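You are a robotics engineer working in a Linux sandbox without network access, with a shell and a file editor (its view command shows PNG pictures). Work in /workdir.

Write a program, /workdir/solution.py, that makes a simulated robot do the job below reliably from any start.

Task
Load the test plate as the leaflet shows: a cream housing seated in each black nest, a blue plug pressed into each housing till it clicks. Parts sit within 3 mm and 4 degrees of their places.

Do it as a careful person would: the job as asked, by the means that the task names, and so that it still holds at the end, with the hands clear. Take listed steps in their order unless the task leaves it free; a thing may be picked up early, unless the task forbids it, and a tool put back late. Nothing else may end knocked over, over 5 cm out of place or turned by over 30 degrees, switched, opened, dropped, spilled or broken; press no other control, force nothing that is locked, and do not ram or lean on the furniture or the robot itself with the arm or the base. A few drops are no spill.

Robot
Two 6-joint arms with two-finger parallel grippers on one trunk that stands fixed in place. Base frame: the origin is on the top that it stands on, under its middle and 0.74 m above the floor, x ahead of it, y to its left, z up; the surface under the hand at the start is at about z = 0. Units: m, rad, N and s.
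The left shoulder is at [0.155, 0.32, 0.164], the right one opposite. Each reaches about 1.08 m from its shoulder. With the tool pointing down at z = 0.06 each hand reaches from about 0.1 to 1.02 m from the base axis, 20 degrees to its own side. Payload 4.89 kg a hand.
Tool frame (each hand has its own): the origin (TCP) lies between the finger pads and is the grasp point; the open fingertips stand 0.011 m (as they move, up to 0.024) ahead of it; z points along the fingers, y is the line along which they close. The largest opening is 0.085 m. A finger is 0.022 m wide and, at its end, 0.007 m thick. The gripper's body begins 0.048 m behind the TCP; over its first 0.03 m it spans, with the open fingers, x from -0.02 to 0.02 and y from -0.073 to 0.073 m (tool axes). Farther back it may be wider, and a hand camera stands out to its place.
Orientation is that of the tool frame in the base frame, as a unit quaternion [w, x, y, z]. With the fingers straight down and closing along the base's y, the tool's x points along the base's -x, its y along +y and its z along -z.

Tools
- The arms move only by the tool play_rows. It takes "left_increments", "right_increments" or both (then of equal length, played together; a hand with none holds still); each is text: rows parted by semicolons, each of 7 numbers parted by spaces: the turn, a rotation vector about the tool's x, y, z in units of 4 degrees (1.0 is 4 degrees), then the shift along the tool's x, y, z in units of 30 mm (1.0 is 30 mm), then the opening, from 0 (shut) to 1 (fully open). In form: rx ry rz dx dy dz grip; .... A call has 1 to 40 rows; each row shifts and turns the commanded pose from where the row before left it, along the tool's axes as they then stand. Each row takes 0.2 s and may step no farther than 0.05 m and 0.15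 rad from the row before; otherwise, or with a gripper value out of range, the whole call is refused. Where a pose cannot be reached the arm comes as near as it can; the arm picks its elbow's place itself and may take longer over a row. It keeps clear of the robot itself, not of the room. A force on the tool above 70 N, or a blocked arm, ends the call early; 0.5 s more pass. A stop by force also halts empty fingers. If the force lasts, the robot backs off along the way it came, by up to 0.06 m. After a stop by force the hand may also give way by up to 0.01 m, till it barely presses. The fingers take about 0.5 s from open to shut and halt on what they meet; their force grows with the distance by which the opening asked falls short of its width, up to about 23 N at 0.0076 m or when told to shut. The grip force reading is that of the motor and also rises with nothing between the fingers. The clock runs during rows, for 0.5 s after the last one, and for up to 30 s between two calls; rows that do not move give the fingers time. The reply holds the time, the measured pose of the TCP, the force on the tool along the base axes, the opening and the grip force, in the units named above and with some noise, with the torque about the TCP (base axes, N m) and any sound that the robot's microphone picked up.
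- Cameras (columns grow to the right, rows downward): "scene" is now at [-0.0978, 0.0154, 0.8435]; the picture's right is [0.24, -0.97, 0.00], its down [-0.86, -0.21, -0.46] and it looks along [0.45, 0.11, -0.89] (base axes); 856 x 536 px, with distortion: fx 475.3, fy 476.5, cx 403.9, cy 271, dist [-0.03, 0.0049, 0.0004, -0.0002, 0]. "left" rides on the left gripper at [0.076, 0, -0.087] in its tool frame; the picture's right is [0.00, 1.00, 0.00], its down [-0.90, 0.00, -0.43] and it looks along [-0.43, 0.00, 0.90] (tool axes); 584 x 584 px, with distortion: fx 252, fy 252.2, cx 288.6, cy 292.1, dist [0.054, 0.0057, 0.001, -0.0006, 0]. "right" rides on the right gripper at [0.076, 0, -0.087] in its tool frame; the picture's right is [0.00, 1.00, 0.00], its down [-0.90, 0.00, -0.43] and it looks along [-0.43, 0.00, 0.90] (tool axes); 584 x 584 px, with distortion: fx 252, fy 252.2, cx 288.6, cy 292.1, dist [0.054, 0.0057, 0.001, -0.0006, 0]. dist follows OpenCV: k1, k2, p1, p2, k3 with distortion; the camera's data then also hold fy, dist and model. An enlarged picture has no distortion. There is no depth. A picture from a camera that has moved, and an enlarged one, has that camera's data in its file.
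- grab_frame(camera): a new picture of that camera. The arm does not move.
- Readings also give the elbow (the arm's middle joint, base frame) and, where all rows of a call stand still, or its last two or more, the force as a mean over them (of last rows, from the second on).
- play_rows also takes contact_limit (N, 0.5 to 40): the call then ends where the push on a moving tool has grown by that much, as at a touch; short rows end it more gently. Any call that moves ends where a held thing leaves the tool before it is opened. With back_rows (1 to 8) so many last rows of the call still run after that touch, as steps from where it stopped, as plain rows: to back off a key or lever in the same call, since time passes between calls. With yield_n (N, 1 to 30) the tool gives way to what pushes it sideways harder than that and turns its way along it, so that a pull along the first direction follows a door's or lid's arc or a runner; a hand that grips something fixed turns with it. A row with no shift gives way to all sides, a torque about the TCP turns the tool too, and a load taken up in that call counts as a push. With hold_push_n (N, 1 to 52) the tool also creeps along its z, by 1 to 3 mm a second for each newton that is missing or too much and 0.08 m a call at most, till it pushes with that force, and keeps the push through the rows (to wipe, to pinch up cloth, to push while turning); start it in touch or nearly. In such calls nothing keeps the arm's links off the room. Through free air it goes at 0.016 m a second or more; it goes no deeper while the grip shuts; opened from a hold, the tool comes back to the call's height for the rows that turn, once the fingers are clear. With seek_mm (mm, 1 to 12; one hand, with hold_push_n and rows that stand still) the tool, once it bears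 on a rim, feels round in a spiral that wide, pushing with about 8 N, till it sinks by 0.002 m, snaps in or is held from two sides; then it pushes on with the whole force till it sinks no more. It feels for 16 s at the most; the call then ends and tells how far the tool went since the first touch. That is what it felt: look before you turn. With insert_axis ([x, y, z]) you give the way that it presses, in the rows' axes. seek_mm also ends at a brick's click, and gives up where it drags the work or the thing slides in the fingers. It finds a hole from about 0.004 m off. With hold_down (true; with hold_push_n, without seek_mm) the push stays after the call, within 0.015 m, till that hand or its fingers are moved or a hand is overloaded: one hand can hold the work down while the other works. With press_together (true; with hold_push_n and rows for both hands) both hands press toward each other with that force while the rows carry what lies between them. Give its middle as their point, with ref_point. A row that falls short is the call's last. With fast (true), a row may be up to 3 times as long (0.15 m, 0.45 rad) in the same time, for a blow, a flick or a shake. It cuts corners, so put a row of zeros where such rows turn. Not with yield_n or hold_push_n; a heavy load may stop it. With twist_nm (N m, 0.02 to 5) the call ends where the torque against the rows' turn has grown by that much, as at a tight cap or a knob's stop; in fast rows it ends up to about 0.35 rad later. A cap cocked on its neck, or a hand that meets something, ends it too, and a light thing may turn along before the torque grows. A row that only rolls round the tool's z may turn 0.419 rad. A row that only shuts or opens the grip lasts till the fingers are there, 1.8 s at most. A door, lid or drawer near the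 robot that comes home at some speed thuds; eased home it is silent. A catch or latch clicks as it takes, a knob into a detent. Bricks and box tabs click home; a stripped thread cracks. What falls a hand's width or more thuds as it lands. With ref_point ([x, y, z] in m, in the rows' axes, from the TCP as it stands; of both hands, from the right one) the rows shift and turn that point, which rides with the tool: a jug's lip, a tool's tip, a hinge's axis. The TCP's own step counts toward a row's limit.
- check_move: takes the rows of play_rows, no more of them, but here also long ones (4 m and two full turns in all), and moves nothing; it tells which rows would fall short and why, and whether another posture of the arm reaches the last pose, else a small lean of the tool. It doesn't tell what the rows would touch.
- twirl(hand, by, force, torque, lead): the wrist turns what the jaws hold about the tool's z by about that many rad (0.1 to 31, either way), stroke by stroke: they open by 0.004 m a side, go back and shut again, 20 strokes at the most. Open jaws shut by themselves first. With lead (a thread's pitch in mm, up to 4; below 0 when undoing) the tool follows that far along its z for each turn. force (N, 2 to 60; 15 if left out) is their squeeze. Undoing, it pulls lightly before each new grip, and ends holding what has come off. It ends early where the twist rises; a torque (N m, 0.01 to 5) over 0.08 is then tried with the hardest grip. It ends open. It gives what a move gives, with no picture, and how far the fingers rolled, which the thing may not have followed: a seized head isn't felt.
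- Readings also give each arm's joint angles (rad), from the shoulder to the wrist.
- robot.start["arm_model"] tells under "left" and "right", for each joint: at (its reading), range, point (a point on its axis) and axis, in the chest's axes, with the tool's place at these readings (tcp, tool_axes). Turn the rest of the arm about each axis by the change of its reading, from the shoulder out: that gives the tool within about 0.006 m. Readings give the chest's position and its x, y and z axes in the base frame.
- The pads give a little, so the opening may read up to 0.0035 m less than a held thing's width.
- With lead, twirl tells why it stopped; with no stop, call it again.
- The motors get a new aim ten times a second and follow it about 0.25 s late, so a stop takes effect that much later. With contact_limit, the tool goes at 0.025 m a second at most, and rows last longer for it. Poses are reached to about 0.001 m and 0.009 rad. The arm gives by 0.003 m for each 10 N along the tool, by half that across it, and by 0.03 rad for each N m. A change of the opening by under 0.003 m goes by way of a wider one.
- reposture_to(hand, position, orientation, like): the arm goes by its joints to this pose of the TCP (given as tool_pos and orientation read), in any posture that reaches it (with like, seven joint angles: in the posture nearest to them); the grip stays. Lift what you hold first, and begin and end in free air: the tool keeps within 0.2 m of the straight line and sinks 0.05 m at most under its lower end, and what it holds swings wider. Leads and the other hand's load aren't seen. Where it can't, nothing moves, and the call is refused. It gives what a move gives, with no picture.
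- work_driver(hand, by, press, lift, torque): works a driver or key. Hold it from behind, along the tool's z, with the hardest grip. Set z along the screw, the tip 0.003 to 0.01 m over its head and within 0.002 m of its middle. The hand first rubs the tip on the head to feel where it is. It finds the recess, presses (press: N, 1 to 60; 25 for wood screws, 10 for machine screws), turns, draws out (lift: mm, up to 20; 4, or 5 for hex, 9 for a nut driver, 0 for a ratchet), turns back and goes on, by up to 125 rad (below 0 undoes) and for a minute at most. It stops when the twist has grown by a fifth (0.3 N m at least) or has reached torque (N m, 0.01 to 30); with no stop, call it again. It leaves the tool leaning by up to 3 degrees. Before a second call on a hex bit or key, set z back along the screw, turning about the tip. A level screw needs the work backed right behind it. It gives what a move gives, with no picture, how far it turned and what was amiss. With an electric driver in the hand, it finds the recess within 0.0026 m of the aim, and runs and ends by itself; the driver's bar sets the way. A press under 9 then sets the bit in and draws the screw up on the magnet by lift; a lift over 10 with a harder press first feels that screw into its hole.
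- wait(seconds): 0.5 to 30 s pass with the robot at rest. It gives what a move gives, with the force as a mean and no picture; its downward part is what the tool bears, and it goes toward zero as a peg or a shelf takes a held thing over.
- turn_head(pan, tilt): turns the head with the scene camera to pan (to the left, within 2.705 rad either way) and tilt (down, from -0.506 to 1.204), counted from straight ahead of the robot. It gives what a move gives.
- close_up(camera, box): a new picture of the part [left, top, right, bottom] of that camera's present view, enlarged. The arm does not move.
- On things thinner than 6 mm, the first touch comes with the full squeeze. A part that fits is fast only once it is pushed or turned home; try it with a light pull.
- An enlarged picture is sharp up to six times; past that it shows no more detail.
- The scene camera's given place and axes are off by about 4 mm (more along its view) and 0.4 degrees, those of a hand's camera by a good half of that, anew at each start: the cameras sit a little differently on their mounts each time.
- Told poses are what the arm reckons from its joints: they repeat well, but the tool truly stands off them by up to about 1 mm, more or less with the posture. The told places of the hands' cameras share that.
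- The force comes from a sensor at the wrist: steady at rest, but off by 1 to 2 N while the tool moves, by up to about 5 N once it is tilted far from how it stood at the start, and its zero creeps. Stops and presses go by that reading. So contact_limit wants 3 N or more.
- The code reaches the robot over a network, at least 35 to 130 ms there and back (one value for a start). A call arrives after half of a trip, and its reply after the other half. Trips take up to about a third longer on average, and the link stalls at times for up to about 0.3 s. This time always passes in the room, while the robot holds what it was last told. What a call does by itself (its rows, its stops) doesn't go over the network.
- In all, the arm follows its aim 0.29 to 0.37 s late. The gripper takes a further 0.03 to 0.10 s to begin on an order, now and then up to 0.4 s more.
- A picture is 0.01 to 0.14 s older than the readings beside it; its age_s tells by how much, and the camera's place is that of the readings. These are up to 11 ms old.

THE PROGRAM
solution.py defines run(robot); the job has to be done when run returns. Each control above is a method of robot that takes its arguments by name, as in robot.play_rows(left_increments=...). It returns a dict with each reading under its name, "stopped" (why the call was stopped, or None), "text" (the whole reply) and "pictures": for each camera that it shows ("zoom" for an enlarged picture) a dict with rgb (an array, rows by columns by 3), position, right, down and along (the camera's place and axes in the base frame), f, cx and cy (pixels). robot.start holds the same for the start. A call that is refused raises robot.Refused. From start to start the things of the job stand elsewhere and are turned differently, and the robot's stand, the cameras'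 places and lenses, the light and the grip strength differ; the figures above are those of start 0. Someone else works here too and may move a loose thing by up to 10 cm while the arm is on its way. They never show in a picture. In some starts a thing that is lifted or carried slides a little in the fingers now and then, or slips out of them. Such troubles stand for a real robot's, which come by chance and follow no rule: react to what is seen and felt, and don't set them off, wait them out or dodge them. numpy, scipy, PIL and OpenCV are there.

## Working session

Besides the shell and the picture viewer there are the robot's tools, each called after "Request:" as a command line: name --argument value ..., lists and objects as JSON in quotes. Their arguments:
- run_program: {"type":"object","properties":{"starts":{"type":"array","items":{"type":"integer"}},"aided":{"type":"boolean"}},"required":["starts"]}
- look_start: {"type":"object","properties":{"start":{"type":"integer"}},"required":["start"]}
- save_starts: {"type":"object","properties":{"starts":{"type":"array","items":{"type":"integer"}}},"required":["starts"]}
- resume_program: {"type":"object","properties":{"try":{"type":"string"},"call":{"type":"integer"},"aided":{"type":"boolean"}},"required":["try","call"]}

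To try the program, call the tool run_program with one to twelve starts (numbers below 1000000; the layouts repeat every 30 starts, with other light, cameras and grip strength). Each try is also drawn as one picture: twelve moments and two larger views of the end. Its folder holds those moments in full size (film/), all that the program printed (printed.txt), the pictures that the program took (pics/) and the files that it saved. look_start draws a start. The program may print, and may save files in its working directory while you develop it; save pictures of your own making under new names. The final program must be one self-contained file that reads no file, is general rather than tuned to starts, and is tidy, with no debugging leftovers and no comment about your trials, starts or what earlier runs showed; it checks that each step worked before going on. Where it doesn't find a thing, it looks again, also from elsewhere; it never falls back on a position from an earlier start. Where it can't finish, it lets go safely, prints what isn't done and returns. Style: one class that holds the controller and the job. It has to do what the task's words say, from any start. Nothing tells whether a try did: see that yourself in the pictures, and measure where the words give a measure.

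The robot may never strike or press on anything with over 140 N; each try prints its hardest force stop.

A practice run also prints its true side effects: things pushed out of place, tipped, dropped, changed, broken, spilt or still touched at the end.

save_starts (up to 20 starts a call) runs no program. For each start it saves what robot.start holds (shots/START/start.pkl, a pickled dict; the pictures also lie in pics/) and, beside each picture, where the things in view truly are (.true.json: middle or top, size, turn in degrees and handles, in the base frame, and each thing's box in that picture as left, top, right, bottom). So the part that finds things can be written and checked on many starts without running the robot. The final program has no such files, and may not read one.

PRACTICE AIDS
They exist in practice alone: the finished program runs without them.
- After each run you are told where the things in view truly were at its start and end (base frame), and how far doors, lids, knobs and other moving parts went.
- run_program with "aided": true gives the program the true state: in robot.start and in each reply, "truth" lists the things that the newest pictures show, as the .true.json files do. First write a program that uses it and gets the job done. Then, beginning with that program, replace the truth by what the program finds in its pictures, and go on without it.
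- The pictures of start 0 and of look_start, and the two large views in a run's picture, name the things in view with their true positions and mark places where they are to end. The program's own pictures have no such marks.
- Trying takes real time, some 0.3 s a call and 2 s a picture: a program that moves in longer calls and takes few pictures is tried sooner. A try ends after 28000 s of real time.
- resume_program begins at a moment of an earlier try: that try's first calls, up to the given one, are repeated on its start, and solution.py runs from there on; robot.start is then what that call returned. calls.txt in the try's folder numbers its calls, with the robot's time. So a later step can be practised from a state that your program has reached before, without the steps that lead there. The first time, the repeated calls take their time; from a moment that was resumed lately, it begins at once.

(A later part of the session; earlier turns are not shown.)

```bash
cd /workdir/dev; cat p9_job.py
```

```text
# ---------------------------------------------------------------- the job

UNSEEN_ROOM = [solid([[(0.4, -2, 0), (2, 2, 0.28)], [(0.66, -2, 0), (2, 2, 2)], [(-2, -2, 0), (2, -0.59, 2)]])]
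LEVELS = (0, 0.012, 0.031, 0.062, 0.093)
TOUCH = 6
ROUGH = 6 * MM
LEAST_WORTH = 0.18
GOOD_WORTH = 0.4
AWKWARD = 2.4
NO_WAY = 5.0


class PlateLoader:
    """Finds the plate and the parts, seats three housings and presses a plug into each."""

    def __init__(self, robot):
        self.robot, self.reading = robot, robot.start
        self.random = np.random.default_rng(0)
        self.grip = {hand: 1.0 for hand in SIDE}
        self.mats, self.mounts = {}, {}
        self.fixtures = UNSEEN_ROOM
        self.scenery = []
        self.plate = self.bare = self.allowed = self.last_seen = None
        self.parts = []
        self.held = None
        self.spare = 0.0
        self.surveyed = self.clicked = False

    # ------------------------------------------------------------ moving

    def tool(self, hand):
        w, x, y, z = self.reading[hand + "_orientation"]
        return pose(Rotation.from_quat([x, y, z, w]).as_matrix(), self.reading[hand + "_tool_pos"])

    def joints(self, hand):
        return np.clip(solve(hand, self.tool(hand))[0], JOINT_LOW + 0.001, JOINT_HIGH - 0.001)

    def postures(self):
        return {hand: self.joints(hand) for hand in SIDE}

    def opening(self, hand):
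        return self.reading[hand + "_opening"]

    def play(self, hand, poses, **guards):
        """Takes the tool through the poses. False if a touch that the guards ask for ends the move."""
        for first in range(0, len(poses), 39):
            stretch = np.array([self.tool(hand), *poses[first:first + 39], poses[:first + 39][-1]])
            steps = inverse(stretch[:-1]) @ stretch[1:]
            rows = np.c_[rotation_of(steps) / (4 * DEGREE), steps[:, :3, 3] / 0.03, [self.grip[hand]] * len(steps)]
            text = "; ".join(" ".join(f"{value:.5f}" for value in row) for row in rows)
            self.reading = self.robot.play_rows(**{hand + "_increments": text}, **guards)
            stopped = self.reading["stopped"]
            self.clicked |= "snap" in self.reading["text"]
            self.check_hold()
            if stopped and (not guards or "its limit" in stopped or "blocked" in stopped):
                raise RuntimeError(stopped)
            if stopped:
                return False
        return True

    def check_hold(self):
        held, stopped = self.held, self.reading["stopped"] or ""
        if held and (self.opening(held.hand) < held.width - 8 * MM or "left the tool" in stopped):
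            self.held, held.part.pose = None, self.tool(held.hand) @ held.pose
            self.lose(held.part)
            raise RuntimeError(f"the {held.part.kind.name} has slipped out")

    def line(self, hand, goal, step=0.02, **guards):
        return self.play(hand, straight(self.tool(hand), goal, step), **guards)

    def set_grip(self, hand, opening):
        if self.grip[hand] != opening / WIDEST:
            self.grip[hand] = opening / WIDEST
            self.play(hand, [self.tool(hand)])

    def room(self, *without):
        """All that an arm must keep off, apart from the bench and the other arm."""
        without += (self.held.part,) if self.held else ()
        return TRUNK + self.fixtures + obstacles_of(
            [part for part in self.parts if all(part is not other for other in without)])

    def other_arm(self, hand, balls):
        """The other arm as obstacles, with less room round it where this one stands that close already."""
        other = OTHER[hand]
        gap = clearance(hand, self.joints(hand), balls, arm_rods(other, self.joints(other), self.spare))[0]
        return arm_rods(other, self.joints(other), self.spare + np.clip(gap - 5 * MM, -0.06, 0))

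    def travel(self, hand, goal):
        """Takes the arm to a posture by a free way; a part is carried low and gently."""
        balls = gripper_balls(self.opening(hand))
        loaded = self.held and self.held.hand == hand
        if loaded:
            balls = np.vstack([balls, carried(self.held.part.kind.balls, self.held.pose)])
        obstacles = self.room() + [floor(0.025)] + self.other_arm(hand, balls)
        way = route(hand, self.joints(hand), goal, lambda joints: clearance(hand, joints, balls, obstacles),
                    12 if loaded else -1.5, self.random)
        if way is None:
            raise RuntimeError(f"no free way for the {hand} arm")
        step, poses = 0.025 if loaded else 0.04, []
        for start, end in zip(way, way[1:]):
            fine = forward(hand, [start, *sweep(start, end, 0.004)])[0]
            distance, angle = apart(fine[:-1], fine[1:])
            run = np.cumsum(np.maximum(distance / step, angle / 0.13))
            marks = np.searchsorted(run, np.linspace(0, run[-1], int(run[-1]) + 2)[1:-1])
            poses += [*fine[marks + 1], fine[-1], fine[-1]]
        self.play(hand, poses)
        if apart(self.tool(hand), poses[-1])[0] > 0.015:
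            self.spare = min(self.spare + 0.01, 0.03)
            raise RuntimeError(f"the {hand} arm fell short")

    def stands_in(self, hand, posture):
        return np.abs(self.joints(hand) - posture).max() < 0.03

    def park(self, hand, posture):
        if not self.stands_in(hand, posture):
            self.travel(hand, posture)

    def make_way(self, hand, postures):
        """Parks the other arm; where this hand's arm hinders that, it rises first."""
        other = OTHER[hand]
        try:
            self.park(other, postures[other])
        except RuntimeError:
            self.park(hand, hanging(hand, self.joints(hand)[0], 0.27, 0.62))
            self.park(other, postures[other])

    def back_off(self, hand, distance):
        """Draws the open hand back along its own axis, as far as it is free to."""
        poses = straight(self.tool(hand), self.tool(hand) @ shift(z=-distance), 0.015)
        balls = gripper_balls(self.opening(hand))
        gaps = clearance(hand, solve(hand, poses), balls, TRUNK + self.fixtures + self.other_arm(hand, balls))
        count = np.argmax(np.r_[gaps, -1] < min(gaps[0], 0) - MM)
        self.play(hand, poses[:count])

    # ------------------------------------------------------------ looking

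    def view_of(self, camera, picture):
        """A picture as a view without the robot; a hand's camera is placed by the sight of its own fingers."""
        view = make_view(picture, self.mats.get(camera, MAT))
        if camera in SIDE:
            tool = self.tool(camera)
            mount = self.mounts.setdefault(camera, Record(eye=place(inverse(tool), view.eye), agreement=0.6))
            if mount.agreement < 0.78 and self.opening(camera) > WIDEST - MM:
                self.mounts[camera] = max(mount, find_mount(view, tool), key=lambda mount: mount.agreement)
            view.eye = place(tool, self.mounts[camera].eye)
        return masked(view, [points for hand in SIDE
                             for points in robot_solids(hand, self.tool(hand), self.opening(hand))])

    def look(self, camera):
        self.reading = self.robot.wait(seconds=0.5)
        picture = self.robot.grab_frame(camera=camera)["pictures"][camera]
        mat = mat_colour(picture["rgb"])
        if mat is not None:
            self.mats[camera] = mat
        return self.view_of(camera, picture)

    def zoom(self, camera, view, points):
        """An enlarged view of some points in the camera's present view."""
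        pixels, _ = project(view, points)
        box = np.clip([pixels.min(0) - 12, pixels.max(0) + 12], 0, view.clear.shape[::-1])
        reply = self.robot.close_up(camera=camera, box=box.astype(int).ravel().tolist())
        return self.view_of(camera, reply["pictures"]["zoom"])

    def cost_with_glare(self, plan):
        """A hand whose camera burns the picture out sees the housings badly, so the other is preferred."""
        return plan.cost + 5 * max(self.mats.get(plan.hand, MAT)[2] - 5.05, 0)

    def face(self, point, eyes=()):
        """Brings a hand's camera near a point, away from earlier eyes. Gives that hand, or None."""
        looks = plan_looks(point, eyes, self.room() + [floor(0.06)], self.postures(), self.random)
        if not looks:
            return None
        look = min(looks, key=self.cost_with_glare)
        self.make_way(look.hand, look.postures)
        self.set_grip(look.hand, WIDEST)
        self.travel(look.hand, look.postures[look.hand])
        return look.hand

    def look_at(self, point, eyes=()):
        """A list with the view of a point from near, or an empty one where no camera gets there."""
        camera = self.face(point, eyes)
        return [self.look(camera)] if camera else []

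    def things(self, without=None):
        """All that is known to show in the pictures, as convex solids with their colours."""
        return self.scenery + [(points, part.kind.colour) for part in self.parts if part is not without
                               for points in solids_of(part.kind.model, part.pose)]

    def clear_for(self, view, part, colour="none"):
        """The view without all that stands before a part, and without the other things of a colour."""
        return uncovered(among(view, self.things(part)), middle_of(part), colour)

    def glance(self, hand, *postures):
        """A list with the view from the first of the postures that the arm gets to, or an empty one."""
        for posture in postures:
            with suppress(RuntimeError):
                self.travel(hand, posture)
                return [self.look(hand)]
        return []

    def look_round(self):
        """First views of the bench. The left shoulder keeps still: it is low enough to hit a housing."""
        for hand in SIDE:
            self.line(hand, shift(z=max(0.4 - self.tool(hand)[2, 3], 0)) @ self.tool(hand), 0.04)
        self.park("right", hanging("right", 0, 0.3, 0.62))
        swing = self.joints("left")[0]
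        views = self.glance("left", hanging("left", swing, 0.4, 0.42, 2.9))
        views += self.glance("left", hanging("left", swing, 0.27, 0.62, -QUARTER))
        views.append(self.look("scene"))
        self.park("left", hanging("left", swing, 0.27, 0.62))
        for T in (shift(0.4, 0, 0.42) @ turn(z=2.6), shift(0.27, 0.1, 0.33)):
            views += self.glance("right", *solve("right", [shift(y=-y) @ T @ DOWN for y in (0, 0.05, 0.1, 0.2)]))
        return views

    def map_bench(self, views):
        """Finds the plate, the leaflet and the bare mat. True if the plate shows clearly."""
        self.plate, agreement = find_plate(views)
        leaflet, _ = find_leaflet(views, self.plate)
        mat = np.max([colour_on(BENCH, view, "mat")[0] for view in views], 0) > 0.8
        mat = ndimage.binary_opening(mat, np.ones((3, 3))) & (BENCH[..., 1] > self.plate[1, 3] - 0.42)
        if not mat.any():
            return False
        low, high = np.percentile(BENCH[mat], [0.2, 99.8], axis=0)
        self.allowed = ((BENCH > low - 0.01) & (BENCH < high + 0.01)).all(2)
        self.bare = mat & (BENCH[..., 1] > self.plate[1, 3] - 0.34)
        self.fixtures = fixtures_of(self.plate, leaflet, max(high[0] - 0.02, self.plate[0, 3] + 0.3))
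        self.scenery = [(solids_of(BOARD, leaflet)[0], "cream blue")]
        self.scenery += [(upright, "") for upright in solids_of(PLATE, self.plate)[4::4]]
        self.last_seen = self.plate[:3, 3]
        return agreement > 0.4

    def missing(self):
        return [kind for kind in (HOUSINGS, PLUGS) if sum(part.kind is kind for part in self.parts) < 3]

    def is_over_plate(self, spot):
        x, y, _ = place(inverse(self.plate), spot)
        return -0.15 < x < 0.09 and abs(y) < 0.19

    def levels_at(self, spot):
        """The heights on which a part may lie near a spot: the bench, the plate, a nest or a seated housing."""
        piled = any(part.nest is not None and length((middle_of(part) - spot)[:2]) < 0.09 for part in self.parts)
        return LEVELS[:5 if piled else 3 if self.is_over_plate(spot) else 1]

    def unknown_spots(self, kind, views):
        """Where the views show a kind's colour that no known thing accounts for, the clearest first."""
        views = [masked(view, [points for points, _ in self.things()]) for view in views]
        spots = [(spot, score) for level in LEVELS for spot, score in likely_spots(kind, views, self.allowed, level)
                 if level in self.levels_at(spot)]
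        return sorted(spots, key=lambda pair: -pair[1])

    def find_parts(self, views, puzzles=None):
        """Adds the parts that the views show and that aren't known yet.

        With a list of puzzles, a part may lie any way up; the list gathers the spots tried for that.
        """
        for kind in self.missing():
            tried = []
            while kind in self.missing() and len(tried) < (8 if puzzles is None else 3):
                spot, score = next((pair for pair in self.unknown_spots(kind, views)
                                    if not count_near(pair[0], tried, 0.8 * kind.reach + 0.01)), (None, 0))
                if spot is None:
                    break
                tried.append(spot)
                views, levels = [among(view, self.things()) for view in views], self.levels_at(spot)
                found = identify(kind, kind.rests, spot, levels, views, kind.reach, UP if puzzles is None else None)
                puzzling = found[1] < GOOD_WORTH and score > 0.45
                if puzzling and puzzles is not None and count_near(spot, puzzles, 0.07) < 3:
                    puzzles.append(spot)
                    found = better(found, identify(kind, kind.tumbles, spot, levels, views, kind.reach))
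                balls = carried(kind.balls, found[0])
                others = obstacles_of([part for part in self.parts if kind is PLUGS or part.kind is kind])
                if found[1] > LEAST_WORTH and room_gaps(balls[:, :3], 0.3 * balls[:, 3], others).min() > 0:
                    self.parts.append(new_part(kind, found[0], ROUGH))

    def survey(self):
        """Maps the bench and finds the parts; the plate is then measured from near."""
        views = self.look_round()
        self.map_bench(views)
        self.find_parts(views)
        for _ in range(3):
            views += self.look_at(place(self.plate, (0.03, 0, 0.03)))
            self.surveyed = self.map_bench(views)
            if self.surveyed:
                return
        raise RuntimeError("the plate can't be made out")

    def search_parts(self):
        """Looks over the bench, outward from where a part was last seen, till all six are known."""
        if self.last_seen is None:
            return
        spots = [self.plate[:3, 3] + (x, y, 0) for x in (-0.27, -0.05, 0.14) for y in (-0.3, -0.1, 0.1, 0.3)]
        views, puzzles = [], []
        for spot in [self.last_seen, *sorted(spots, key=lambda spot: length(spot - self.last_seen))]:
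            if self.missing():
< truncated lines 295-452 >
...    move = self.plan_setting_down(other)
                if move:
                    return move
                other.nest = nest
        return None

    def next_housing(self, nest):
        """The best move that fills a nest, and the parts that it would shut in or that hinder it."""
        blocking = self.in_the_way(HOUSINGS, nest)
        best, least, hindered = None, np.inf, blocking or self.loose(HOUSINGS)
        for part in self.loose(HOUSINGS):
            if any(other is not part for other in blocking):
                continue
            for move in self.moves_now(part, [self.place_of(HOUSINGS, nest)])[:1]:
                others = [other for other in self.loose() if other is not part]
                later = [min([later.cost for later in self.moves_later(other, [nest])] + [NO_WAY]) for other in others]
                if move.cost + sum(later) < least:
                    best, least, move.nest = move, move.cost + sum(later), nest
                    hindered = [other for other, cost in zip(others, later) if cost > AWKWARD]
        return best, hindered

    def next_plug(self, nests):
        """The first move of the best sharing out of the plugs among the nests, and the plugs left without one."""
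        plugs, moves = self.loose(PLUGS), {}
        costs = np.full((len(nests), len(plugs)), NO_WAY)
        for (row, nest), (column, plug) in itertools.product(enumerate(nests), enumerate(plugs)):
            if all(other is plug for other in self.in_the_way(PLUGS, nest)):
                for move in self.moves_now(plug, [self.place_of(PLUGS, nest)])[:1]:
                    moves[row, column], costs[row, column], move.nest = move, min(move.cost, NO_WAY - 1), nest
        chosen = [moves[pair] for pair in zip(*linear_sum_assignment(costs)) if pair in moves]
        return next(iter(chosen), None), [plug for plug in plugs if all(move.part is not plug for move in chosen)]

    def choose_move(self):
        """The next move: it fills the next place, unless a loose part has to be brought to a better stand first."""
        kinds, nests = zip(*self.open_places())
        best, hindered = self.next_housing(nests[0]) if kinds[0] is HOUSINGS else self.next_plug(nests)
        for plan in (self.plan_setting_down, self.plan_clearing):
            for part in sorted(hindered, key=lambda part: part.handled):
                move = plan(part) if part.handled < (3 if best else 7) else None
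                if move:
                    return move
        return best

    # ------------------------------------------------------------ handling

    def approach(self, move):
        """Brings the open hand over the part and measures it; gives the move for where it truly lies."""
        part, hand, grasps = move.part, move.hand, move.part.kind.grasps
        for _ in range(4):
            self.make_way(hand, move.postures)
            self.set_grip(hand, grasps.opening[move.first])
            self.travel(hand, solve(hand, part.pose @ grasps.tool[move.first] @ shift(z=-part.kind.hover))[0])
            expected = part.pose
            self.find_again(part, hand)
            moves = plan_moves(part, [move.goal], self.room(part), self.postures(), [hand], move.first)
            if not moves or (move.nest is None and apart(part.pose, expected)[1] > 0.5):
                break
            moves[0].nest, move = move.nest, moves[0]
            hover = part.pose @ grasps.tool[move.first] @ shift(z=-part.kind.hover)
            distance, angle = apart(self.tool(hand), hover)
            if distance < 0.02 and angle < 0.2 and self.stands_in(OTHER[hand], move.postures[OTHER[hand]]):
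                self.set_grip(hand, grasps.opening[move.first])
                self.line(hand, hover)
                return move
        raise RuntimeError(f"the {part.kind.name} can't be taken as planned")

    def pick(self, move):
        """Goes down to the part, grips it, checks the grip by its width and lifts it."""
        part, hand, grasps = move.part, move.hand, move.part.kind.grasps
        grasp = part.pose @ grasps.tool[move.first]
        free = self.line(hand, grasp, 0.01, contact_limit=TOUCH)
        if apart(self.tool(hand), grasp)[0] > 5 * MM:
            raise RuntimeError(f"the hand doesn't get down to the {part.kind.name}")
        if not free:
            self.line(hand, self.tool(hand) @ shift(z=-2 * MM))
        self.set_grip(hand, 0)
        if abs(self.opening(hand) + MM - grasps.width[move.first]) > 0.07 * grasps.width[move.first] + 2 * MM:
            raise RuntimeError(f"the {part.kind.name} isn't held as it should be")
        self.held = Record(hand=hand, part=part, pose=inverse(grasps.tool[move.second]), width=self.opening(hand),
                           opening=grasps.opening[move.first], origin=self.tool(hand), lift=move.lift)
        self.play(hand, straight(self.tool(hand), shift(z=0.025) @ grasp, 0.01)
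                  + straight(shift(z=0.025) @ grasp, move.lift, 0.015))

    def measure_held(self, view, needed=True):
        """Measures how the part sits in the fingers; it can slide and tip between the pads."""
        held, kind, tool = self.held, self.held.part.kind, self.tool(self.held.hand)
        held.part.pose = start = tool @ held.pose
        T, agreement = fit_in_hand(kind, start, self.clear_for(view, held.part, kind.colour), tool)
        if agreement > 0.5:
            held.part.pose = spun_like(T, start) if kind is PLUGS else T
            held.pose = inverse(tool) @ held.part.pose
        elif needed:
            raise RuntimeError(f"the {kind.name} can't be made out in the hand")

    def measure_plate(self, view):
        """Measures the plate anew, so that the arm's small error is the same for part and nest."""
        view = masked(view, [points for part in self.parts for points in solids_of(part.kind.model, part.pose)])
        T, agreement = fit(PLATE, self.plate, [view], LEVEL, (6, 4, 3, 2, 2, 1.5))
        if agreement < 0.3 or apart(T, self.plate)[0] > 8 * MM:
            raise RuntimeError("the plate can't be made out")
        self.plate = T
        self.fixtures[0] = solid(PLATE.boxes, T)

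    def bring(self, T, step, **guards):
        """Moves the held part straight to a pose."""
        return self.line(self.held.hand, T @ inverse(self.held.pose), step, **guards)

    def ease(self, T):
        """Moves the held part to a pose through what should be free air; at a touch it goes back."""
        outset = self.tool(self.held.hand)
        if not self.bring(T, 0.01, contact_limit=TOUCH):
            self.line(self.held.hand, outset, 0.01)
            raise RuntimeError(f"the {self.held.part.kind.name} has met something")

    def height_over(self, T):
        return (self.tool(self.held.hand) @ self.held.pose)[2, 3] - T[2, 3]

    def seat_housing(self, nest, view):
        """Lowers the housing till it touches; if it stands high, it is measured again and tried a little aside."""
        hand = self.held.hand
        self.measure_held(view)
        self.measure_plate(view)
        seat = self.place_of(HOUSINGS, nest)
        self.ease(shift(z=0.04) @ seat @ shift(x=6 * MM))
        for x, y in ((0.5, 0), (0.5, 0), (2, 0), (0.5, 1.5), (0.5, -1.5), (-0.7, 0)):
            aim = seat @ shift(x * MM, y * MM)
            self.ease(shift(z=0.016) @ aim @ shift(x=1.5 * MM))
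            self.bring(shift(z=-5 * MM) @ aim, 0.003, contact_limit=TOUCH)
            if self.height_over(seat) < 2.5 * MM:
                return
            self.line(hand, shift(z=0.01) @ self.tool(hand))
            self.measure_held(self.look(hand))
        raise RuntimeError("the housing doesn't go into its nest")

    def press_plug(self, nest, view):
        """Lines the plug up with the housing's port and presses till it clicks, feeling round if it doesn't."""
        hand, plug, housing = self.held.hand, self.held.part, self.home(HOUSINGS, nest)
        plug.pose = self.tool(hand) @ self.held.pose
        if not self.is_in_place(housing, view):
            raise RuntimeError("the housing has left its place")
        points = np.vstack([place(T, 1.5 * PLUG.points) for T in (plug.pose, housing.pose @ PORT)])
        close = self.zoom(hand, view, points)
        self.measure_held(close)
        housing.pose, _ = fit(HOUSING, housing.pose, [self.clear_for(close, housing, HOUSINGS.colour)],
                              (1e-4, 1e-4, 0.003, 0.002, 0.002, 1e-5), (2, 1.5, 1, 1))
        port = spun_like(housing.pose @ PORT, plug.pose)
        self.ease(shift(z=0.03) @ port)
        self.ease(shift(z=0.013) @ port)
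        self.clicked = False
        self.bring(shift(z=-8 * MM) @ port, 0.002, contact_limit=16)
        if not self.clicked:
            axis = (self.tool(hand)[:3, :3].T @ -port[:3, 2]).round(4).tolist()
            self.play(hand, [self.tool(hand)] * 8, hold_push_n=20, seek_mm=4, insert_axis=axis)
        if not self.clicked:
            raise RuntimeError("the plug hasn't clicked")
        plug.clicked = True

    def is_in_place(self, part, view):
        """Measures a part against its place. It counts as loose again if it is off, or fits much better elsewhere."""
        self.measure_plate(view)
        kind, plain = part.kind, self.clear_for(view, part, part.kind.colour)
        aim = self.plate @ SEATS[part.nest] if kind is HOUSINGS else self.place_of(PLUGS, part.nest)
        part.pose, agreement = fit(kind.model, aim, [plain], (1e-4, 1e-4, 0.03, 0.005, 0.005, 1e-5), FINE)
        distance, angle = apart(part.pose, aim)
        off = distance > kind.leeway or angle > 4 * DEGREE
        if kind is HOUSINGS and agreement < 0.48:
            rival, _ = refit(kind, aim, [among(view, self.things(part))])
            rival, its_agreement = polish(HOUSING, rival, plain, LOOSE, aim)
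            distance, angle = apart(rival @ shift(*HOUSING.middle), aim @ shift(*HOUSING.middle))
            off |= its_agreement > 1.25 * agreement and (distance > 8 * MM or angle > 9 * DEGREE)
        if off or agreement < 0.2 or colour_shares(kind, part.pose, plain)[0] < kind.cover:
            part.nest, part.margin = None, ROUGH
        return part.nest is not None

    def let_go(self):
        held, self.held = self.held, None
        held.part.pose, held.part.margin = self.tool(held.hand) @ held.pose, MM
        held.part.handled += 1
        self.set_grip(held.hand, held.opening)
        self.back_off(held.hand, held.part.kind.hover)

    def put(self, move):
        """Carries the held part to its nest or its new stand, lets go and looks whether it stays there."""
        part, hand = move.part, move.hand
        self.travel(hand, solve(hand, move.hover)[0])
        view = self.look(hand)
        if move.nest is None:
            self.measure_held(view, needed=False)
            goal = spun_like(move.goal, part.pose) if part.kind is PLUGS else move.goal
            self.ease(shift(z=0.012) @ goal)
            self.bring(shift(z=-6 * MM) @ goal, 0.003, contact_limit=4)
        elif part.kind is HOUSINGS:
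            self.seat_housing(move.nest, view)
        else:
            self.press_plug(move.nest, view)
        self.let_go()
        part.nest, part.doubts = move.nest, dict.fromkeys(SIDE, 0.0)
        if move.nest is None:
            self.find_again(part, hand)
        elif not self.is_in_place(part, self.look(hand)):
            raise RuntimeError(f"the {part.kind.name} hasn't stayed in its place")

    def distrust(self, move):
        """Makes a failed grasp and those like it dearer."""
        tools = move.part.kind.grasps.tool
        distance, angle = apart(tools, tools[move.first])
        move.part.doubts[move.hand] += 0.5 * ramp(angle + 20 * distance, 0.9, 0) + 0.2 * self.random.random(len(tools))

    def recover(self, hand):
        """After a setback: a part still held goes back to where it was, and the hand comes clear."""
        if self.held:
            if apart(self.tool(hand), self.held.origin)[0] > 0.03:
                self.line(hand, shift(z=0.025) @ self.tool(hand), 0.01, contact_limit=TOUCH)
                self.travel(hand, solve(hand, self.held.lift)[0])
                self.line(hand, shift(z=0.025) @ self.held.origin)
            self.line(hand, shift(z=-3 * MM) @ self.held.origin, 0.004, contact_limit=4)
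            self.let_go()
            return
        self.set_grip(hand, min(max(self.opening(hand) + 0.025, self.grip[hand] * WIDEST), WIDEST))
        if self.tool(hand)[2, 3] < 0.24:
            self.back_off(hand, 0.24 - self.tool(hand)[2, 3])

    def next_move(self):
        """The next move, or None where there is none even after closer looks and further searches."""
        for _ in range(3):
            self.search_parts()
            on_plate = [part for part in self.parts if self.is_over_plate(middle_of(part))]
            self.look_over([part for part in on_plate if part.nest is None] or on_plate)
            move = self.choose_move()
            if move or not (self.look_over(self.parts) or self.missing()):
                return move
            self.last_seen = self.plate[:3, 3]
        return None

    def load(self):
        """Fills the places one by one; after a setback it tries again, rather with another grasp."""
        for _ in range(20):
            move = None
            try:
                move = self.next_move() if self.open_places() else None
                if move is None:
                    return
                move = self.approach(move)
                self.pick(move)
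                self.put(move)
            except (RuntimeError, self.robot.Refused) as setback:
                print("setback:", setback)
                if move:
                    self.distrust(move)
                    self.recover(move.hand)

    def stand_clear(self):
        """Sets down what is still held, right where it is, and raises both arms."""
        if self.held:
            self.line(self.held.hand, shift(z=-0.3) @ self.tool(self.held.hand), 0.005, contact_limit=4)
            self.let_go()
        for hand in SIDE:
            self.park(hand, parkings(hand, self.joints(hand)[0], self.room())[0])

    def attempt(self, stage):
        """Runs a stage of the job. False if it has to be broken off."""
        try:
            stage()
        except Exception as trouble:
            print("broken off:", trouble)
            return False
        return True

    def work(self):
        """Does the job; where it gets stuck, it stands clear, doubts what it has seen and begins again."""
        for _ in range(3):
            if self.surveyed or self.attempt(self.survey):
                self.attempt(self.load)
            self.attempt(self.stand_clear)
            if not self.open_places():
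                return
            for part in self.loose():
                part.margin, part.handled = ROUGH, 0
        for kind, nest in self.open_places():
            print(f"not done: no {kind.name} in nest {nest + 1}")


def run(robot):
    PlateLoader(robot).work()
```

```bash
cd /workdir/dev; sed -n 292,456p p9_job.py
```

```text
        views, puzzles = [], []
        for spot in [self.last_seen, *sorted(spots, key=lambda spot: length(spot - self.last_seen))]:
            if self.missing():
                spot = (*spot[:2], 0.08 if HOUSINGS in self.missing() else 0.02)
                views = views[-1:] or self.look_at(spot)
                views += self.look_at(spot, [view.eye for view in views])
                if views:
                    self.find_parts(views, puzzles)
        self.last_seen = None

    def lose(self, part):
        """Forgets a part, which may have fallen and may have knocked others."""
        self.parts = [other for other in self.parts if other is not part]
        self.last_seen = part.pose[:3, 3]
        for other in self.parts:
            if part.kind is HOUSINGS and length((other.pose - part.pose)[:2, 3]) < 0.2:
                other.margin = ROUGH

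    def locate(self, part, view, reaches, enough):
        """The part's pose in a view: as it was thought to lie, else any way up within the reaches."""
        kind, views, spot = part.kind, [among(view, self.things(part))], middle_of(part)
        found, levels = refit(kind, part.pose, views), self.levels_at(spot)
        for reach in reaches:
            if found[1] < enough:
                found = better(found, identify(kind, kind.rests, spot, levels, views, reach, part.pose[:3, 2]))
        if found[1] < enough / 2:
            found = better(found, identify(kind, kind.tumbles, spot, levels, views, reaches[0]))
        if found[1] < LEAST_WORTH:
            self.lose(part)
            raise RuntimeError(f"the {kind.name} isn't where it was")
        return spun_like(found[0], part.pose) if kind is PLUGS else found[0]

    def settle_plug(self, plug, view):
        """A plug's size tells its distance only roughly: slides it along the line of sight onto what it lies on."""
        if angle_between(plug.pose[:3, 2], UP) < 4 * DEGREE:
            plug.pose = spun_like(shift(*plug.pose[:3, 3]), plug.pose)
        lowest, middle = place(plug.pose, PLUG.points)[:, 2].min(), middle_of(plug)
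        down = (middle - view.eye) / (view.eye - middle)[2]
        falls = [lowest - top for top in PLATE_TOPS
                 if plate_top(place(inverse(self.plate), middle + down * (lowest - top))) == top]
        fall = min(falls, key=abs, default=0)
        plug.pose = shift(*down * (fall - MM if fall < 0.013 else 5 * MM)) @ plug.pose

    def find_again(self, part, camera):
        """Measures a part anew from near, unless it is hidden; it may have been moved or may have toppled."""
        view = self.look(camera)
        if shown_share(part.kind.model, part.pose, self.clear_for(view, part)) < 0.3:
            return
        part.pose, part.margin = self.locate(part, view, (part.kind.reach, 0.11), GOOD_WORTH), MM
        if part.kind is HOUSINGS:
            part.pose, _ = polish(HOUSING, part.pose, self.clear_for(view, part), LOOSE, part.pose)
        else:
            close = self.zoom(camera, view, place(part.pose, 2 * PLUG.points - PLUG.middle))
            part.pose = self.locate(part, close, (0.008,), 0.7)
            self.settle_plug(part, close)

    def look_over(self, parts):
        """Looks from near at the parts that are only roughly known. False if there was none."""
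        rough = [part for part in parts if part.margin == ROUGH]
        for part in rough:
            part.margin = MM
            camera = self.face(middle_of(part))
            if camera and (part.nest is None or not self.is_in_place(part, self.look(camera))):
                self.find_again(part, camera)
                self.claim(part)
        return bool(rough)

    def claim(self, part):
        """Counts a part as placed if it is found sitting in an open place; a plug must have clicked there."""
        for kind, nest in self.open_places():
            if kind is part.kind and (kind is HOUSINGS or part.clicked):
                aim = self.place_of(kind, nest)
                distance, angle = apart(spun_like(part.pose, aim) if kind is PLUGS else part.pose, aim)
                if distance < kind.leeway and angle < 5 * DEGREE:
                    part.nest = nest

    # ------------------------------------------------------------ choosing

    def loose(self, kind=None):
        return [part for part in self.parts if part.nest is None and (kind is None or part.kind is kind)]

    def home(self, kind, nest):
        return next((part for part in self.parts if part.kind is kind and part.nest == nest), None)

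    def open_places(self):
        """The places still to fill, in the leaflet's order: (kind of part, nest)."""
        return [(kind, nest) for kind in (HOUSINGS, PLUGS) for nest in range(3) if not self.home(kind, nest)]

    def place_of(self, kind, nest):
        housing = self.home(HOUSINGS, nest)
        seat = housing.pose if housing else self.plate @ SEATS[nest]
        return seat @ PORT if kind is PLUGS else seat

    def in_the_way(self, kind, nest):
        """The loose parts that lie where a part is to go."""
        balls = carried(kind.balls, self.place_of(kind, nest))
        return [part for part in self.loose()
                if room_gaps(balls[:, :3], balls[:, 3], obstacles_of([part])).min() < 2 * MM]

    def moves_now(self, part, goals):
        return sorted(plan_moves(part, goals, self.room(part), self.postures()), key=self.cost_with_glare)

    def moves_later(self, part, nests):
        """Ways to bring a part to its next place once some more nests are loaded."""
        waiting = [self.place_of(kind, nest) for kind, nest in self.open_places()
                   if kind is part.kind and not (kind is HOUSINGS and nest in nests)]
        done = [other for other in self.parts if other.nest is not None]
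        done += [new_part(HOUSINGS, self.place_of(HOUSINGS, nest), 1.5 * MM) for nest in nests]
        postures = self.postures()
        for hand, nest in itertools.product(SIDE, nests):
            over = solve(hand, shift(z=0.1) @ self.place_of(HOUSINGS, nest) @ DOWN)[0]
            postures[hand] = postures[hand] if np.isnan(over).any() else over
        return plan_moves(part, waiting[:1] if part.kind is HOUSINGS else waiting[-1:],
                          TRUNK + self.fixtures + obstacles_of(done), postures)

    def free_stands(self, part, stands):
        """Poses on bare mat, clear of all things and of the low shoulders, the nearest to the plate first."""
        spare = ndimage.distance_transform_edt(self.bare) * CELL
        spots = BENCH[::5, ::5][spare[::5, ::5] > 0.03]
        spots = spots[np.min([length((spots - shoulder_of(hand))[:, :2]) for hand in SIDE], 0) > 0.29]
        room, poses = self.room(part), [part.pose]
        for spot in spots[np.argsort(length(spots - self.plate[:3, 3]))]:
            for T in shift(*spot) @ stands:
                balls = carried(part.kind.balls, T)
                cells = (balls[:, 1::-1] - BENCH[0, 0, 1::-1]).T / CELL
                if (all(length(T[:3, 3] - other[:3, 3]) > 0.07 or apart(T, other)[1] > 0.1 for other in poses)
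                        and (ndimage.map_coordinates(spare, cells, order=0) > balls[:, 3] + 0.008).all()
                        and room_gaps(balls[:, :3], balls[:, 3], room).min() > 0.025):
                    poses.append(T)
        return poses[1:101]

    def plan_setting_down(self, part):
        """A move that stands a part where it can be taken at any time, or that leads on to a better stand."""
        kind, nests = part.kind, [nest for kind, nest in self.open_places() if kind is HOUSINGS]
        upright = angle_between(part.pose[:3, 2], UP) < 0.3
        moves = self.moves_now(part, self.free_stands(part, kind.stands[0]))
        for move in moves[:25]:
            onward = self.moves_later(new_part(kind, move.goal), nests if kind is PLUGS else nests[:-1])
            if onward and onward[0].cost < AWKWARD - 0.6:
                return move
        if upright or moves:
            return None if upright else moves[0]
        for rank in range(1, len(kind.stands)):
            for move in self.moves_now(part, self.free_stands(part, kind.stands[rank]))[:40:2]:
                there = new_part(kind, move.goal)
                if plan_moves(there, shift(*middle_of(there)[:2]) @ np.vstack(kind.stands[:rank]),
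                              self.room(part), self.postures()):
                    return move
        return None

    def plan_clearing(self, part):
        """A move that takes away a neighbour which shuts a part in; a housing with its plug stays."""
        goals = self.free_stands(part, np.vstack(part.kind.stands))[::5]
        if part.margin == ROUGH or self.moves_now(part, goals):
            return None
        for other in self.parts:
            near = other is not part and length(middle_of(other) - middle_of(part)) < 0.16
            movable = other.handled < 4 and (other.nest is None or not self.home(PLUGS, other.nest))
            if near and movable and plan_moves(part, goals, self.room(part, other), self.postures()):
                nest, other.nest = other.nest, None
                move = self.plan_setting_down(other)
                if move:
                    return move
                other.nest = nest
        return None
```

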